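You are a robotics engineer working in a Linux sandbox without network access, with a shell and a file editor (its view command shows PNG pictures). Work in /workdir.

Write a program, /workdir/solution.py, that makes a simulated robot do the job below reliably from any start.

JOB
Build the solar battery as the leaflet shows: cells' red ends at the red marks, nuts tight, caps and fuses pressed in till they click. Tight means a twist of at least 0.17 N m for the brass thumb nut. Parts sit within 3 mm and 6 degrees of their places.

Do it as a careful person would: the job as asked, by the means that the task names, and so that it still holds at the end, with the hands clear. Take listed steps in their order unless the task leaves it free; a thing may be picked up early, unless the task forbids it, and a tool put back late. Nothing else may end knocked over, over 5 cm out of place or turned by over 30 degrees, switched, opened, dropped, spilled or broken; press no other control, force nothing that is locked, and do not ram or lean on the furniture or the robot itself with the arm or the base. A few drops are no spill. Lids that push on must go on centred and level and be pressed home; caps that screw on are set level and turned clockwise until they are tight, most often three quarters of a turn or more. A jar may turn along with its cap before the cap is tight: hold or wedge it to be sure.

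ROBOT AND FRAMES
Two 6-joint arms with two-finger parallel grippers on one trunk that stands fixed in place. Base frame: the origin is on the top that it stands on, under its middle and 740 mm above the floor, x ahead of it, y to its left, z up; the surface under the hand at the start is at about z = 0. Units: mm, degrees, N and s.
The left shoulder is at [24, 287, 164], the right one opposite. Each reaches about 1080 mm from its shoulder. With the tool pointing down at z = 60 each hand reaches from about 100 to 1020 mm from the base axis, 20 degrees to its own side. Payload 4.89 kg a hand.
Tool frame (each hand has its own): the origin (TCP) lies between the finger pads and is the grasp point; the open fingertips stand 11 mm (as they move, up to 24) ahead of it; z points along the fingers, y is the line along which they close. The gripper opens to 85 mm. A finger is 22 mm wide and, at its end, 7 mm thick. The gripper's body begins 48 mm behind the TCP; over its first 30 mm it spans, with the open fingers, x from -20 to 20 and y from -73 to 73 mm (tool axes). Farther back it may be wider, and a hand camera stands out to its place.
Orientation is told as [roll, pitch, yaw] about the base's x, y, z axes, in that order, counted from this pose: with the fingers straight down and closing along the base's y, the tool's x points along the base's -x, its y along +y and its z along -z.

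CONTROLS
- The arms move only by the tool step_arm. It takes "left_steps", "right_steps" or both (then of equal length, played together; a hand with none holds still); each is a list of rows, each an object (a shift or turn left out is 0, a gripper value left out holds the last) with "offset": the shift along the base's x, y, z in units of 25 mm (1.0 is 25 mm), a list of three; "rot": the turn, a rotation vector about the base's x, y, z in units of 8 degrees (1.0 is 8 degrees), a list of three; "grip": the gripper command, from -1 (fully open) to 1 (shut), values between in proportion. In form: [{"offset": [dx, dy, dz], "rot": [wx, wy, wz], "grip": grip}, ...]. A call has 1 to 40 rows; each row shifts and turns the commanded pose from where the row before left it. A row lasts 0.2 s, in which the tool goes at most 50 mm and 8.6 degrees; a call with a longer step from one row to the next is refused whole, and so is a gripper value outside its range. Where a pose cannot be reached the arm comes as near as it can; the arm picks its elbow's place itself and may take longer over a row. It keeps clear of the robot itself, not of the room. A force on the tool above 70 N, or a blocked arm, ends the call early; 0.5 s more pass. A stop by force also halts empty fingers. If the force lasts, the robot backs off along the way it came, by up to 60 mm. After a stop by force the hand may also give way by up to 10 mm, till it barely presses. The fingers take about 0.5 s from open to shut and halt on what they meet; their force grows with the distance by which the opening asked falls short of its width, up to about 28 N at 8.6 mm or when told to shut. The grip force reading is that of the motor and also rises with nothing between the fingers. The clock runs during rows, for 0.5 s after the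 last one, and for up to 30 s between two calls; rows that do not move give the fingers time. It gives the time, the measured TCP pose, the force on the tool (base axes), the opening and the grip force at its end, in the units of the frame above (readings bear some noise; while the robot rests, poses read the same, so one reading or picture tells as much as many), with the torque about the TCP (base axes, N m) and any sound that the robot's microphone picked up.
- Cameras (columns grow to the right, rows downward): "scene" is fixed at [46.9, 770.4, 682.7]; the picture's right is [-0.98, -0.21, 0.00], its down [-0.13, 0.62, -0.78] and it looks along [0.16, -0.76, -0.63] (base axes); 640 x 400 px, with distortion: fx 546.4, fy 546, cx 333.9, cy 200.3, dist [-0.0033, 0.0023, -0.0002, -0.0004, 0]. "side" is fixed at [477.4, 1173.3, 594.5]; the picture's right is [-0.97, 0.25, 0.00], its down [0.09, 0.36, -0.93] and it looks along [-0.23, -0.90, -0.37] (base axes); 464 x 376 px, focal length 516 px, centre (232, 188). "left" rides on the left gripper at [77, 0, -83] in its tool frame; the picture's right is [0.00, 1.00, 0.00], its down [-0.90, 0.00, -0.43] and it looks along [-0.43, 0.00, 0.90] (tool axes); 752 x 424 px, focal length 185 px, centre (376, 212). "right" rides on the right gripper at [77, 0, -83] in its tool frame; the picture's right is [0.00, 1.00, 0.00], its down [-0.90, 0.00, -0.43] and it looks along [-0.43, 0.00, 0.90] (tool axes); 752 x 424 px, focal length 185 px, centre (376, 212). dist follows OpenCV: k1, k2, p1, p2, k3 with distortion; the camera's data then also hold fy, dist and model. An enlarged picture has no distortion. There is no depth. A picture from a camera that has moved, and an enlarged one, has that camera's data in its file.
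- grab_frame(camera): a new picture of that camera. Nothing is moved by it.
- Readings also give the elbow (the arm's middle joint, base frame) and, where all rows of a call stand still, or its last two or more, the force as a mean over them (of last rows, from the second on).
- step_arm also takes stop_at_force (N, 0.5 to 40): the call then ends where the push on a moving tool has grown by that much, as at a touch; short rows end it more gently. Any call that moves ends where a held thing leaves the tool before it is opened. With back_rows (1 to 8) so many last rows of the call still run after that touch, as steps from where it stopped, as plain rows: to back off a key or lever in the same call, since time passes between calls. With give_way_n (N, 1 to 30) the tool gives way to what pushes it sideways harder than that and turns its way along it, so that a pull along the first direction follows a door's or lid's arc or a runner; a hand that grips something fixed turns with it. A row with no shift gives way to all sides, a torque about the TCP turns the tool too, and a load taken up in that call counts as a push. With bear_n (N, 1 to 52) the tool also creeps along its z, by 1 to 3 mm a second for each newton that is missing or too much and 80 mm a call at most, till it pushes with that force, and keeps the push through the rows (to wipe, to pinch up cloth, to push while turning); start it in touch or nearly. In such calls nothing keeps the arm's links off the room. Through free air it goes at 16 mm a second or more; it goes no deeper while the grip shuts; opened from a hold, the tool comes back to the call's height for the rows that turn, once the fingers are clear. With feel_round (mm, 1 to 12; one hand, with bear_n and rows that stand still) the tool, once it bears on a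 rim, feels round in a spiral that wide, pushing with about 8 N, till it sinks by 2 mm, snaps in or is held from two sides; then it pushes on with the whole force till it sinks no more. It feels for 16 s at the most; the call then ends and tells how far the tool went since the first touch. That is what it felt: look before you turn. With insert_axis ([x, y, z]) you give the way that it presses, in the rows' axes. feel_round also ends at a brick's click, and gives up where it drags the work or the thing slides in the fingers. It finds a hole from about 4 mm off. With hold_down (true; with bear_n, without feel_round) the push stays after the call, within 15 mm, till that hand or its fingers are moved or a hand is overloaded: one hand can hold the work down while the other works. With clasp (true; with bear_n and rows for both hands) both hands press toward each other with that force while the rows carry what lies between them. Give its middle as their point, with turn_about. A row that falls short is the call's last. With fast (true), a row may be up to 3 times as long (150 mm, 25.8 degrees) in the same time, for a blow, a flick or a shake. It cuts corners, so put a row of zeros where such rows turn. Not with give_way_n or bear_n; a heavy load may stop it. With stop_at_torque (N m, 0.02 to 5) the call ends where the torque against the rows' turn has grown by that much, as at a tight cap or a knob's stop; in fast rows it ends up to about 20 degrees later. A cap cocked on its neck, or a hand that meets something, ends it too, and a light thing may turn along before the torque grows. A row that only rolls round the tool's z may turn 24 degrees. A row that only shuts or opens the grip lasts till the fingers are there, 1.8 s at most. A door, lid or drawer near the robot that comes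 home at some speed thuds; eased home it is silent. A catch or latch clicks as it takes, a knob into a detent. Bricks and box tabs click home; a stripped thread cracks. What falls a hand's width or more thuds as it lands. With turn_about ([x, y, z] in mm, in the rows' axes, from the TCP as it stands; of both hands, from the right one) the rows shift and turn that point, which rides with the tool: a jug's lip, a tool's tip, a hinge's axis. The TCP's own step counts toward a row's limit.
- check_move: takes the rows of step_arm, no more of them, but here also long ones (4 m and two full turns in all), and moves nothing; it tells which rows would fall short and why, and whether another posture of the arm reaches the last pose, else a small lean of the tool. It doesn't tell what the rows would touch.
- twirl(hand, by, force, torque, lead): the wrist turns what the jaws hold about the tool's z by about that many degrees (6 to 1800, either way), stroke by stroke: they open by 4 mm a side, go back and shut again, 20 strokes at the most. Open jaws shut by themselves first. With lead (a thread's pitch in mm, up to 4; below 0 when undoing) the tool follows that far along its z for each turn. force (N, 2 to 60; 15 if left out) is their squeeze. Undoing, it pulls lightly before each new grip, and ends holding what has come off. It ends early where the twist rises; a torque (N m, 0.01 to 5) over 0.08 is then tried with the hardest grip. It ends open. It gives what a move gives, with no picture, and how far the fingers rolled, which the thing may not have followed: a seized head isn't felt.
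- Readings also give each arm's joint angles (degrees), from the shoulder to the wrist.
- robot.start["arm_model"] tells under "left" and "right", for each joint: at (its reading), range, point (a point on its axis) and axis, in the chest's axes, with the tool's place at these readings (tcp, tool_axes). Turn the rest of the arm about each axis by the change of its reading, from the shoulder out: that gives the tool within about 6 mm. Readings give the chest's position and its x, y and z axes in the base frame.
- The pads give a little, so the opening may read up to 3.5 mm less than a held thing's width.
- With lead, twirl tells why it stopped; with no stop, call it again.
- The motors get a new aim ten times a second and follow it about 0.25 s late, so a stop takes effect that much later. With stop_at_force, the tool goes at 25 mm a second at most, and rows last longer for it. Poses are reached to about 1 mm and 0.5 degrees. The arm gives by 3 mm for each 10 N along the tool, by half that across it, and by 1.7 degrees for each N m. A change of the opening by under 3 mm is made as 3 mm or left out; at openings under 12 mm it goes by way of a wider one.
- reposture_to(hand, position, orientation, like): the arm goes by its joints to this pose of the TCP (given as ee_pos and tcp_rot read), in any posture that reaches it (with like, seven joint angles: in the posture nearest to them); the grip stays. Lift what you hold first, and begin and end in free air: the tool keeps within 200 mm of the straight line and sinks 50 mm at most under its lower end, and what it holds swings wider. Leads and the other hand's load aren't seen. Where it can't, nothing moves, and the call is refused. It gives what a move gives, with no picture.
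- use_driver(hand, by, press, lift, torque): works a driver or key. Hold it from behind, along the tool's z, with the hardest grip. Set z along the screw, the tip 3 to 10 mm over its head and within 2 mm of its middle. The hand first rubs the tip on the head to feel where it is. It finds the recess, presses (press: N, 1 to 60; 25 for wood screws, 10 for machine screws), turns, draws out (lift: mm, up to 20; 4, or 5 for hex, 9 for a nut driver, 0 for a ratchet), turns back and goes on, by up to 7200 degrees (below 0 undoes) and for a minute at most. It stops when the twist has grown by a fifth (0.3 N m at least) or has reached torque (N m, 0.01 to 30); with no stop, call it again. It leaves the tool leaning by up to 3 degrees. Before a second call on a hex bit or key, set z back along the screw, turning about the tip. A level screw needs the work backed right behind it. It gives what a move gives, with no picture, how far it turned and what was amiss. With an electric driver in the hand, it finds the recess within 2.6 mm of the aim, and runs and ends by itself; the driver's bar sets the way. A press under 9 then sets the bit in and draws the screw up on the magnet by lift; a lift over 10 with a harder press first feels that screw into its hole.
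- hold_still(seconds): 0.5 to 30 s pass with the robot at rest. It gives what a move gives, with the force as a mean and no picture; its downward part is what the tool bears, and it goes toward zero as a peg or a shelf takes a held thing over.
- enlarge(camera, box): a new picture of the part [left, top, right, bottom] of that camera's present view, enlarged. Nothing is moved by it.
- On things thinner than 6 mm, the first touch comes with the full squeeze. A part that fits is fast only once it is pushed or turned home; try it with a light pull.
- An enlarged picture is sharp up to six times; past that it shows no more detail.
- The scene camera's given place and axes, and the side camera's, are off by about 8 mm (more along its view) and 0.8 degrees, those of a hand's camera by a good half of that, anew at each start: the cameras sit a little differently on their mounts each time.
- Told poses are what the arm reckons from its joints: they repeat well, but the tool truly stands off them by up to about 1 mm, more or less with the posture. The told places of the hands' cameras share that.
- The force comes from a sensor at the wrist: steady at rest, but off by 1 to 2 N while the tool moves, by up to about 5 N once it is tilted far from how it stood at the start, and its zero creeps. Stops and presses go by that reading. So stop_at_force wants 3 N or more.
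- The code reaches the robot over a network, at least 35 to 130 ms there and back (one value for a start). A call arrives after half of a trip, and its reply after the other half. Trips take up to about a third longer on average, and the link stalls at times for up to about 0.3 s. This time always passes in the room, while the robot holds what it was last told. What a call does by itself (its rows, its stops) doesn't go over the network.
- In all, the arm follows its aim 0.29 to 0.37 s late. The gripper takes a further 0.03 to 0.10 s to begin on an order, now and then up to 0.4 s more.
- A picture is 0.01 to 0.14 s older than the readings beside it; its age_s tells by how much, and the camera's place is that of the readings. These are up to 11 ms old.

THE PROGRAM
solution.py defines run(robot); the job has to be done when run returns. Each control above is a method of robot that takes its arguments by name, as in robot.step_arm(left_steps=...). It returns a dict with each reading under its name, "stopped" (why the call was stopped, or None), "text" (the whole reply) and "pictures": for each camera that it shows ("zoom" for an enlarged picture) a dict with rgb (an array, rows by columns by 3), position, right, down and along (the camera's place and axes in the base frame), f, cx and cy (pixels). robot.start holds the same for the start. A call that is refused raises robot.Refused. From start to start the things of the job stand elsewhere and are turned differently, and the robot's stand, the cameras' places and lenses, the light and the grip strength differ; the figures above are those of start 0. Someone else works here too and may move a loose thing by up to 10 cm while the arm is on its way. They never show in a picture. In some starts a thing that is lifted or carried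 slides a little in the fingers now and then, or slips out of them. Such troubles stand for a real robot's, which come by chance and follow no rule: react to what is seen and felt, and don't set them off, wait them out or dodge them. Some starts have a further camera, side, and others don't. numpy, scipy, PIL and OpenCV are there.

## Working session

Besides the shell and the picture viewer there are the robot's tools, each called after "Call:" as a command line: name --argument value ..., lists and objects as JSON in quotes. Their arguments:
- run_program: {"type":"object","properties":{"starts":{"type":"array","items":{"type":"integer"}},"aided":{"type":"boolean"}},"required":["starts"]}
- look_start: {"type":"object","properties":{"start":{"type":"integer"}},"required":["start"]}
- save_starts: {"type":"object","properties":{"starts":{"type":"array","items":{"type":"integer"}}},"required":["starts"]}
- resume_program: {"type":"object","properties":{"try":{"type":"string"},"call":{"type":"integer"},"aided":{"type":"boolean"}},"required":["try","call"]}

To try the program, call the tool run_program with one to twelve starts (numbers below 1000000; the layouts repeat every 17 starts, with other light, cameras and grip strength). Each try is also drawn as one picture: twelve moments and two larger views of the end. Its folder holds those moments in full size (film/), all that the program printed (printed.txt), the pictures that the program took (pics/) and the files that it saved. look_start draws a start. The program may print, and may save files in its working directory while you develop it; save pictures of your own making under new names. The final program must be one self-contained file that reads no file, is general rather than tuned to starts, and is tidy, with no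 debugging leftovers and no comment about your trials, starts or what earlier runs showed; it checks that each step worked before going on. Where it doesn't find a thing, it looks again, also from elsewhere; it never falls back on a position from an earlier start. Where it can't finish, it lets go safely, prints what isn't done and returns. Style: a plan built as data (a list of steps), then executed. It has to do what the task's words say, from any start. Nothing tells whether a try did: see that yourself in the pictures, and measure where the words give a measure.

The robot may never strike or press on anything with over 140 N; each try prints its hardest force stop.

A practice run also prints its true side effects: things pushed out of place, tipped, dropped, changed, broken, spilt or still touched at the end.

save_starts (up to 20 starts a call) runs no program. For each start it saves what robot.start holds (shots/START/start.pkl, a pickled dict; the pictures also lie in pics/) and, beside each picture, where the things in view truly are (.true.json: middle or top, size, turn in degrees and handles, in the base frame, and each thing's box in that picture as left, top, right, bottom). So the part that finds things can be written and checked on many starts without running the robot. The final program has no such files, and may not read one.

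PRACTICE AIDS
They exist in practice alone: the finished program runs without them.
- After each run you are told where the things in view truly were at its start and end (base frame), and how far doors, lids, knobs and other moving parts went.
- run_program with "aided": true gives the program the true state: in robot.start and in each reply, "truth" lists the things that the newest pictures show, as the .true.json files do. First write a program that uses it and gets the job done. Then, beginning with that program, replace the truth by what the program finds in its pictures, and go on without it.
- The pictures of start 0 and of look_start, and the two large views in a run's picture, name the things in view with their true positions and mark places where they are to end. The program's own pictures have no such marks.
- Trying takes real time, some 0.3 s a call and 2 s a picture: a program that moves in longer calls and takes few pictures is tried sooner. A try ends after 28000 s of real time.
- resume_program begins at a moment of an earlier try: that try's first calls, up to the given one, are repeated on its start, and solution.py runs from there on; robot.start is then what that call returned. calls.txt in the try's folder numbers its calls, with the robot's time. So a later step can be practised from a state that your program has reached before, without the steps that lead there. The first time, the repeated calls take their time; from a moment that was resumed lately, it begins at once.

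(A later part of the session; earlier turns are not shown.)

```bash
cd /workdir/dev; wc -l src/*.py; cat src/00_head.py src/10_parts.py src/20_arm.py
```

```text
   70 src/00_head.py
  200 src/10_parts.py
  176 src/20_arm.py
  533 src/30_vision.py
  291 src/40_room.py
  178 src/50_bench.py
  252 src/60_job.py
 1700 total
"""Builds the solar battery: cells, clamp bar, busbars, thumb nuts, caps, fuses and guard.

Lengths are in mm, angles in degrees, poses are 4 x 4 matrices in the robot's base frame.
Parts are found by fitting solid models to the pictures of the two hand cameras.
"""
import contextlib
import dataclasses
import functools
import itertools
from dataclasses import dataclass

import cv2
import numpy as np
from scipy.spatial.transform import Rotation

X, Y, Z = np.eye(3)
TOOL_DOWN = np.diag([-1.0, 1.0, -1.0, 1.0])


class Trouble(Exception):
    """An attempt went wrong in a way that a fresh look and another attempt may mend."""


# ---------------------------------------------------------------- geometry

def pose(position=(0, 0, 0), rotation=None):
    result = np.eye(4)
    result[:3, 3] = position
    if rotation is not None:
        result[:3, :3] = rotation
    return result


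def shift(x=0.0, y=0.0, z=0.0):
    return pose((x, y, z))


def turn(axis, degrees):
    return pose(rotation=cv2.Rodrigues(np.radians(degrees) * np.asarray(axis, float))[0])


def inverse(frame):
    return pose(-frame[:3, 3] @ frame[:3, :3], frame[:3, :3].T)


def apply(frame, points):
    return np.asarray(points, float) @ frame[:3, :3].T + frame[:3, 3]


def moved(frame, step):
    """The frame shifted by step[:3] and turned about its own origin by the rotation vector step[3:]."""
    return pose(frame[:3, 3] + step[:3], turn(step[3:], 1)[:3, :3] @ frame[:3, :3])


def step_between(start, end):
    rotation = Rotation.from_matrix(end[:3, :3] @ start[:3, :3].T)
    return np.r_[end[:3, 3] - start[:3, 3], rotation.as_rotvec(degrees=True)]


def norm(vectors):
    return np.linalg.norm(vectors, axis=-1)


def unit(vectors):
    return vectors / np.maximum(norm(vectors), 1e-9)[..., None]


def angle_between(a, b):
    return np.degrees(np.arccos(np.clip(np.sum(unit(a) * unit(b), axis=-1), -1, 1)))

# ---------------------------------------------------------------- the parts

@dataclass
class Solid:
    """A box, or an upright cylinder, of one colour. bevel: the radius to which its edges are rounded."""
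    colour: str
    centre: np.ndarray
    half: np.ndarray
    round: bool = False
    bevel: float = 0.0

    @property
    def corners(self):
        if self.round:
            spin = np.radians(np.arange(0, 360, 30))
            outline = np.c_[np.cos(spin), np.sin(spin)]
        else:
            outline = np.array([(1, 1), (1, -1), (-1, -1), (-1, 1)])
        return self.centre + self.half * np.array([(x, y, z) for x, y in outline for z in (-1, 1)])


def box(colour, size, x=0, y=0, bottom=0, bevel=0):
    return Solid(colour, np.array([x, y, bottom + size[2] / 2]), np.array(size) / 2, False, bevel)


def disc(colour, diameter, height, x=0, y=0, bottom=0):
    return Solid(colour, np.array([x, y, bottom + height / 2]), np.array([diameter, diameter, height]) / 2, True)


@dataclass
class Pinch:
    """Two opposite faces by which a part can be held: those of this box across this axis of the part."""
    faces: Solid
    axis: int


@dataclass(eq=False)
class Part:
    """A kind of part, upright in its own frame.

    spots: patches of colour that give it away in a picture, each with its middle.
    symmetry: how many turns about z leave it looking the same.
    rests: the part's axes that may point up when it lies loose, those nearer to upright first.
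    """
    name: str
    solids: list
    spots: list = ()
    symmetry: int = 1
    rests: tuple = (Z,)
    pinches: tuple = ()

    def __post_init__(self):
        self.corners = np.vstack([solid.corners for solid in self.solids])
        self.centre = (self.corners.min(0) + self.corners.max(0)) / 2
        self.radius = norm(self.corners - self.centre).max()


@dataclass(eq=False)
class Thing:
    """A part in its place. support: the share of its edges that the last pictures bore out; weight: how many they were."""
    part: Part
    pose: np.ndarray
    support: float = 0.0
    weight: float = 0.0

    @property
    def tilt(self):
        return angle_between(self.pose[:3, 2], Z)

    @property
    def centre(self):
        return apply(self.pose, self.part.centre)

    @property
    def corners(self):
        return apply(self.pose, self.part.corners)


@functools.lru_cache(None)
def turns_of(part):
    """The turns that leave the part looking the same."""
    return np.array([turn(Z, spin) for spin in np.arange(0, 360, 360 / part.symmetry)])


PAINT = 0.1
ROUND = 24


def end_block(colour, sign):
    x = 109 * sign
    return [box(colour, (42, 116, 12), x, 0, 72), box("grey", (46, 124, 36), 111 * sign, 0, 36),
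            disc("brass", 18, 4, 104 * sign, 33 * sign, 84), disc("brass", 5.8, 13.3, 104 * sign, 33 * sign, 88),
            disc("any", 5, 11, 104 * sign, 0, 84), box("black", (23, 3.7, PAINT), x, -36 * sign, 84)]


def terminal(colour, sign):
    return [box(colour, (31, 32.5, 0.8), 0, 32.2 * sign, 75.2), disc("steel", 18, 3, 0, 33 * sign, 76),
            disc("any", 5.8, 11.3, 0, 33 * sign, 79)]


def busbar(colour):
    sleeve = box(colour, (24, 19, 10), bevel=2)
    holes = [disc("any", 7.2, PAINT, x, 0, 2.5) for x in (-26, 26)]
    return Part(f"{colour} busbar", [sleeve, box("copper", (70, 18, 2.5))] + holes,
                [(colour, (0, 0, 6)), ("copper", (23, 0, 1))], 2, (Z, Y, -Z),
                (Pinch(sleeve, 1), Pinch(sleeve, 2), Pinch(box(colour, (24, 19, 7), bottom=3), 0)))


def cap(colour):
    body = disc(colour, 20, 20)
    return Part(f"{colour} cap", [body, disc("any", 7, PAINT, bottom=-PAINT)], [(colour, (0, 0, 10))], ROUND, (Z, Y, -Z),
                (Pinch(body, 0),))


def fuse(colour):
    body = box(colour, (28, 9, 22), bevel=1.7)
    return Part(f"{colour} fuse", [body, box("steel", (22, 3, 7.5), bottom=-7.5), box("steel", (19, 1, 3.5), bottom=-11)], [(colour, (0, 0, 11))], 2,
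                (Z, Y, X, -Z), (Pinch(body, 1), Pinch(body, 0)))


BASE = Part("base", end_block("red", -1) + end_block("black", 1) + [box("grey", (268, 124, 36))]
            + [box("any", (35.2, 101.2, PAINT), x, 0, 36) for x in (-52, 0, 52)]
            + [box("red", (34, 11.4, PAINT), x, y, 36) for x, y in ((-52, -56.3), (0, 56.3), (52, -56.3))],
            [("red", (-109, 0, 84))])
CELL_CASE = box("blue", (34, 100, 75.2), bevel=2)
CELL = Part("cell", [CELL_CASE] + terminal("red", -1) + terminal("black", 1),
            [("red", (0, -32, 76)), ("blue", (0, 0, 38))], 1, (Z, Y, -Y, X, -X),
            (Pinch(box("blue", (34, 60, 40), bottom=36), 0), Pinch(box("blue", (34, 30, 76)), 2)))
BAR = Part("clamp bar", [box("any", (226, 18, 10 - PAINT)), box("white", (226, 18, PAINT), bottom=10 - PAINT)]
           + [disc("any", 6.6, PAINT, x, 0, 10) for x in (-104, 104)],
           [("white", (0, 0, 10))], 2, (Z,), (Pinch(box("any", (30, 18, 10)), 1),))
NUT_HEAD = disc("brass", 23.2, 8.5, bottom=9.5)
NUT = Part("thumb nut", [NUT_HEAD, disc("brass", 13, 9.5), disc("any", 7, PAINT, bottom=18)],
           [("brass", (0, 0, 12))], ROUND, (Z, Y, -Z), (Pinch(NUT_HEAD, 0),))
GUARD_HANDLE = box("black", (60, 16, 19), bottom=50, bevel=2.5)
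GUARD = Part("guard", [GUARD_HANDLE, box("clear", (268, 124, 50))], [("black", (0, 0, 60))], 2, (Z,),
             (Pinch(GUARD_HANDLE, 1),))
RED_BUSBAR, ORANGE_BUSBAR, BLACK_BUSBAR = busbar("red"), busbar("orange"), busbar("black")
RED_CAP, BLACK_CAP = cap("red"), cap("black")
GREEN_FUSE, YELLOW_FUSE = fuse("green"), fuse("yellow")
FAMILIES = ((GUARD, BAR, CELL), (RED_BUSBAR, ORANGE_BUSBAR, BLACK_BUSBAR), (NUT, RED_CAP, BLACK_CAP, GREEN_FUSE, YELLOW_FUSE))


def fingertip(opening):
    """How far ahead of the TCP the fingertips stand."""
    return np.sqrt(57.5 ** 2 - (opening / 2 - 5.6) ** 2) - 33


@functools.lru_cache(None)
def gripper(opening):
    tip, gap = fingertip(opening), opening / 2
    solids = [box("any", (40, 126 + opening / 4, 36), 0, 0, -84), disc("any", 80, 70, 0, 0, -150),
              box("any", (26, 34, 46), -44, 0, -124), box("any", (50, 46, 54), 75, 0, -122)]
    for sign in (-1, 1):
        solids += [box("any", (22, 7, 37), 0, sign * (gap + 3.5), tip - 37),
                   box("any", (15, 6, 30.5), 0, sign * (gap + 10), tip - 37),
                   box("any", (28, 14, 15), 0, sign * (gap + 14), tip - 37),
                   box("any", (40, 33, 24), 0, sign * (gap + 15.5), tip - 57),
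                   box("any", (40, 30, 20), 0, sign * (39 + opening / 4), -54)]
    return Part("gripper", solids)


# ---------------------------------------------------------------- the plan

@dataclass(eq=False)
class Step:
    """A part and its seat in the base's frame.

    entry: how far above its seat the part first meets the base. let_go: the height at which it may be let go.
    finish: what is done to it then. lean: how far the tool may lean while putting it in.
    aside: how far to the side the part is held, for the camera to see its seat.
    """
    label: str
    part: Part
    seat: np.ndarray
    entry: float
    let_go: float = 1.5
    finish: str = ""
    lean: float = 0.0
    aside: float = 0.0


PLAN = [
    Step("first cell", CELL, shift(-52, 0, 9), 27),
    Step("middle cell", CELL, shift(0, 0, 9) @ turn(Z, 180), 27),
    Step("last cell", CELL, shift(52, 0, 9), 27),
    Step("clamp bar", BAR, shift(0, 0, 84), 11),
    Step("red busbar", RED_BUSBAR, shift(-78, -33, 88), 14),
    Step("first orange busbar", ORANGE_BUSBAR, shift(-26, 33, 88), 12),
    Step("second orange busbar", ORANGE_BUSBAR, shift(26, -33, 88), 12),
    Step("black busbar", BLACK_BUSBAR, shift(78, 33, 88), 14),
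    *[Step(f"nut {number + 1}", NUT, shift(x, y, 90.3), 9.7, 6.5, "tighten")
      for number, (x, y) in enumerate(itertools.product((-52, 0, 52), (-33, 33)))],
    Step("red cap", RED_CAP, shift(-104, -33, 90.3), 11.7, 4, "press"),
    Step("black cap", BLACK_CAP, shift(104, 33, 90.3), 11.7, 4, "press"),
    Step("green fuse", GREEN_FUSE, shift(-109, 36, 84), 11.5, 7, "press", 60),
    Step("yellow fuse", YELLOW_FUSE, shift(109, -36, 84), 11.5, 7, "press", 60),
    Step("guard", GUARD, shift(0, 0, 72), 12, aside=150),
]

# ---------------------------------------------------------------- arms

LINK_BALLS = ((3, 72), (3, 70), (8, 70), (2, 62), (7, 52), (3, 55), (2, 55), (3, 50))
HAND_BALLS = np.array([(0, 0, -90, 50), (0, 0, 0, 25), (0, 50, -50, 30), (0, -50, -50, 30), (80, 0, -96, 30)])
BALL_RADII = np.r_[[radius for count, radius in LINK_BALLS for _ in range(count)], HAND_BALLS[:, 3]]
TRUNK, LIMB, OUTER, WRIST, HAND = slice(0, 14), slice(8, None), slice(18, None), slice(22, 31), slice(27, None)


def gaps(balls, others, mine=slice(None), theirs=slice(None)):
    """The least distance between two sets of an arm's balls, for each pose."""
    mine_at, theirs_at = balls[..., mine, :], others[..., theirs, :]
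    apart = np.sqrt(abs(np.sum(mine_at ** 2, -1)[..., None] + np.sum(theirs_at ** 2, -1)[..., None, :]
                        - 2 * mine_at @ np.swapaxes(theirs_at, -1, -2)))
    return (apart - BALL_RADII[mine, None] - BALL_RADII[theirs]).min((-1, -2))


class Arm:
    """One arm: its kinematics in the elbow-up posture, its readings and its moves."""

    def __init__(self, robot, name):
        self.robot, self.name = robot, name
        self.side = 1 if name == "left" else -1
        model, chest = robot.start["arm_model"][name], np.array(robot.start["chest position"])
        joints, across = np.array(model["point"]) + chest, np.array(model["axis"][1])
        flat = joints - np.outer((joints - joints[0]) @ across, across)
        self.root = joints[0]
        self.shoulder_offset = abs((joints[1] - joints[0]) @ across)
        self.wrist_offset = abs((joints[6] - joints[0]) @ across)
        self.upper_arm, self.forearm = norm(flat[3] - flat[1]), norm(flat[4] - flat[3])
        self.wrist_link = abs((joints[6] - joints[5]) @ model["axis"][5])
        self.tool_length = abs((model["tcp"] + chest - joints[5]) @ model["axis"][6])
        self.reply, self.clicked, self.calibrated = robot.start, False, False
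        self.table_colour = None
        self.aim, self.landings = self.pose, 1
        self.mount = inverse(self.pose) @ camera_frame(robot.start["pictures"][name])
        self.focal = robot.start["pictures"][name]["f"]
        self.picture_size = np.array(robot.start["pictures"][name]["rgb"].shape[1::-1])

    def reading(self, key):
        return self.reply[f"{self.name}_{key}"]

    @property
    def pose(self):
        rotation = Rotation.from_euler("xyz", self.reading("tcp_rot"), degrees=True).as_matrix()
        return pose(self.reading("ee_pos"), rotation) @ TOOL_DOWN

    @property
    def width(self):
        return self.reading("gripper_width")

    def posture(self, tools):
        """For tool poses (n, 4, 4): the angles (swing, pitch, lean, roll), the links' corners and what is in reach."""
        along = tools[:, :3, 2]
        wrist = tools[:, :3, 3] - self.tool_length * along
        out = wrist - self.root
        radius = norm(out[:, :2])
        swing = np.arctan2(out[:, 1], out[:, 0]) + self.side * np.arcsin(np.minimum(self.wrist_offset / radius, 1))
        ahead = np.c_[np.cos(swing), np.sin(swing), 0 * swing]
        across = np.cross(Z, ahead)
        link = unit(np.cross(along, across))
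        pitch = np.arctan2(link[:, 2], np.sum(link * ahead, 1))
        lean = np.arcsin(np.clip(np.sum(along * across, 1), -1, 1))
        back = -tools[:, :3, 0]
        roll = np.arctan2(np.sum(back * np.cross(link, along), 1), np.sum(back * link, 1))
        knuckle = wrist - self.wrist_link * link
        reach, rise = np.sum((knuckle - self.root) * ahead, 1), knuckle[:, 2] - self.root[2]
        span = np.hypot(reach, rise)
        spread = (self.upper_arm ** 2 + span ** 2 - self.forearm ** 2) / (2 * self.upper_arm * span)
        slope = np.arctan2(rise, reach) + np.arccos(np.clip(spread, -1, 1))
        elbow = self.root + self.upper_arm * (np.cos(slope)[:, None] * ahead + np.sin(slope)[:, None] * Z)
        offset = -self.side * across
        corners = np.stack([self.root * [1, 1, 0] + 0 * wrist, self.root + 0 * wrist,
                            self.root + self.shoulder_offset * offset, elbow + self.shoulder_offset * offset, elbow,
                            knuckle - self.wrist_offset * offset, knuckle, wrist,
                            wrist + (self.tool_length - 110) * along], 1)
        angles = np.degrees(np.c_[swing, pitch, lean, roll])
        in_reach = ((radius > self.wrist_offset + 25) & (span > 135) & (span < self.upper_arm + self.forearm - 12)
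                    & (abs(angles) < [160, 80, 70, 166]).all(1))
        return angles, corners, in_reach

    def balls(self, tools):
        """The middles of balls that fill the arm and the hand at each tool pose; their radii are BALL_RADII."""
        corners = self.posture(tools)[1]
        links = [corners[:, link] + share * (corners[:, link + 1] - corners[:, link])
                 for link, (count, _) in enumerate(LINK_BALLS) for share in np.arange(1, count + 1) / count]
        hand = HAND_BALLS[:, :3] @ np.swapaxes(tools[:, :3, :3], 1, 2) + tools[:, None, :3, 3]
        return np.concatenate([np.stack(links, 1), hand], 1)

    def path(self, start, end, count=12):
        """Tool poses from start to end that swing round the arm's axis and keep the wrist within its range."""
        angles = self.posture(np.array([start, end]))[0]
        places = [apply(turn(Z, -swing), tool[:3, 3] - self.root) for tool, swing in zip((start, end), angles[:, 0])]
        tools = []
        for share in np.linspace(0, 1, count + 1)[1:]:
            swing, pitch, lean, roll = angles[0] + share * (angles[1] - angles[0])
            place = places[0] + share * (places[1] - places[0])
            tools.append(shift(*self.root) @ turn(Z, swing) @ shift(*place)
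                         @ turn(Y, -pitch) @ turn(X, lean) @ turn(Z, roll) @ TOOL_DOWN)
        return tools

    def rows(self, tools, pace, twist):
        rows, last = [], self.aim
        for tool in tools:
            step = step_between(last, tool)
            count = max(1, int(np.ceil(max(norm(step[:3]) / pace, norm(step[3:]) / twist))))
            rows += [{"offset": list(step[:3] / count / 25), "rot": list(step[3:] / count / 8)} for _ in range(count)]
            last = tool
        return rows

    def call(self, control, **arguments):
        self.reply = getattr(self.robot, control)(**arguments)
        self.clicked |= any(sound in str(self.reply.get("heard")) for sound in ("snap", "click"))

    def step(self, rows, **options):
        self.call("step_arm", **{f"{self.name}_steps": rows}, **options)

    def follow(self, tools, pace=45, opening=None, **options):
        """Moves through the poses, pace mm to a row; tells whether the last one was reached without a stop."""
        rows = self.rows(tools, pace, 8.2)
        if opening is not None:
            rows[0]["grip"] = grip_command(opening)
        for first in range(0, len(rows), 40):
            self.step(rows[first:first + 40], **options)
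            if self.reply["stopped"] or "out of reach" in self.reply["text"]:
                self.aim, self.landings = self.pose, 1
                return False
        miss = step_between(tools[-1], self.pose)
        self.landings = self.landings + 1 if norm(miss[:3]) < 1.5 else 1
        self.aim = moved(tools[-1], miss / min(self.landings, 4))
        return True

    def move(self, tools, **options):
        if not self.follow(tools, **options):
            raise Trouble(f"the {self.name} hand was stopped on its way")

    def lower(self, tool, force, pace=3):
        """Goes gently to a pose; tells whether it met something before."""
        return not self.follow([tool], pace, stop_at_force=force)

    def bear(self, force, seconds, **options):
        """Pushes straight down with that force."""
        self.step([{}] * round(5 * seconds), bear_n=force, insert_axis=[0, 0, -1], **options)
        self.aim, self.landings = shift(z=-0.45 * max(self.reading("ft_force")[2], 0)) @ self.pose, 0

    def twirl(self, torque):
        """Turns what is between the jaws clockwise for a while; tells whether that torque was reached."""
        self.call("twirl", hand=self.name, by=1080, force=25, torque=torque, lead=1.0)
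        self.aim, self.landings = self.pose, 0
        if self.reply["stopped"] and "torque" not in self.reply["stopped"]:
            raise Trouble(self.reply["stopped"])
        return bool(self.reply["stopped"])

    def grip(self, opening):
        self.step([{"grip": grip_command(opening)}])

    def viewpoint(self, target, height, yaw, ahead, aside, tilt=0):
        """The tool pose from which the camera, that high above the target, has it at these bearings."""
        tool = turn(Z, yaw) @ turn(Y, tilt) @ TOOL_DOWN
        ray = apply(tool, (-np.tan(np.radians(ahead)), np.tan(np.radians(aside)), 1))
        return shift(*target + ray * height / ray[2] - apply(tool, self.mount[:3, 3])) @ tool

    def picture(self, points, margin=12):
        """A picture enlarged so far that it just shows the points."""
        local = apply(inverse(self.pose @ self.mount), points)
        pixels = self.picture_size / 2 + self.focal * local[:, :2] / np.maximum(local[:, 2:], 10)
        low, high = np.clip([pixels.min(0), pixels.max(0)], 0, self.picture_size)
        needed = high - low + 2 * margin * self.focal / np.median(local[:, 2])
        half = self.picture_size / 2 * np.clip(max(needed / self.picture_size), 1 / 6, 0.99)
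        middle = np.clip((low + high) / 2, half, self.picture_size - half)
        reply = self.robot.enlarge(camera=self.name, box=[round(each) for each in np.r_[middle - half, middle + half]])
        return View(self, reply["pictures"]["zoom"])


def grip_command(opening):
    return float(np.clip(1 - 2 * opening / 85, -1, 1))
```

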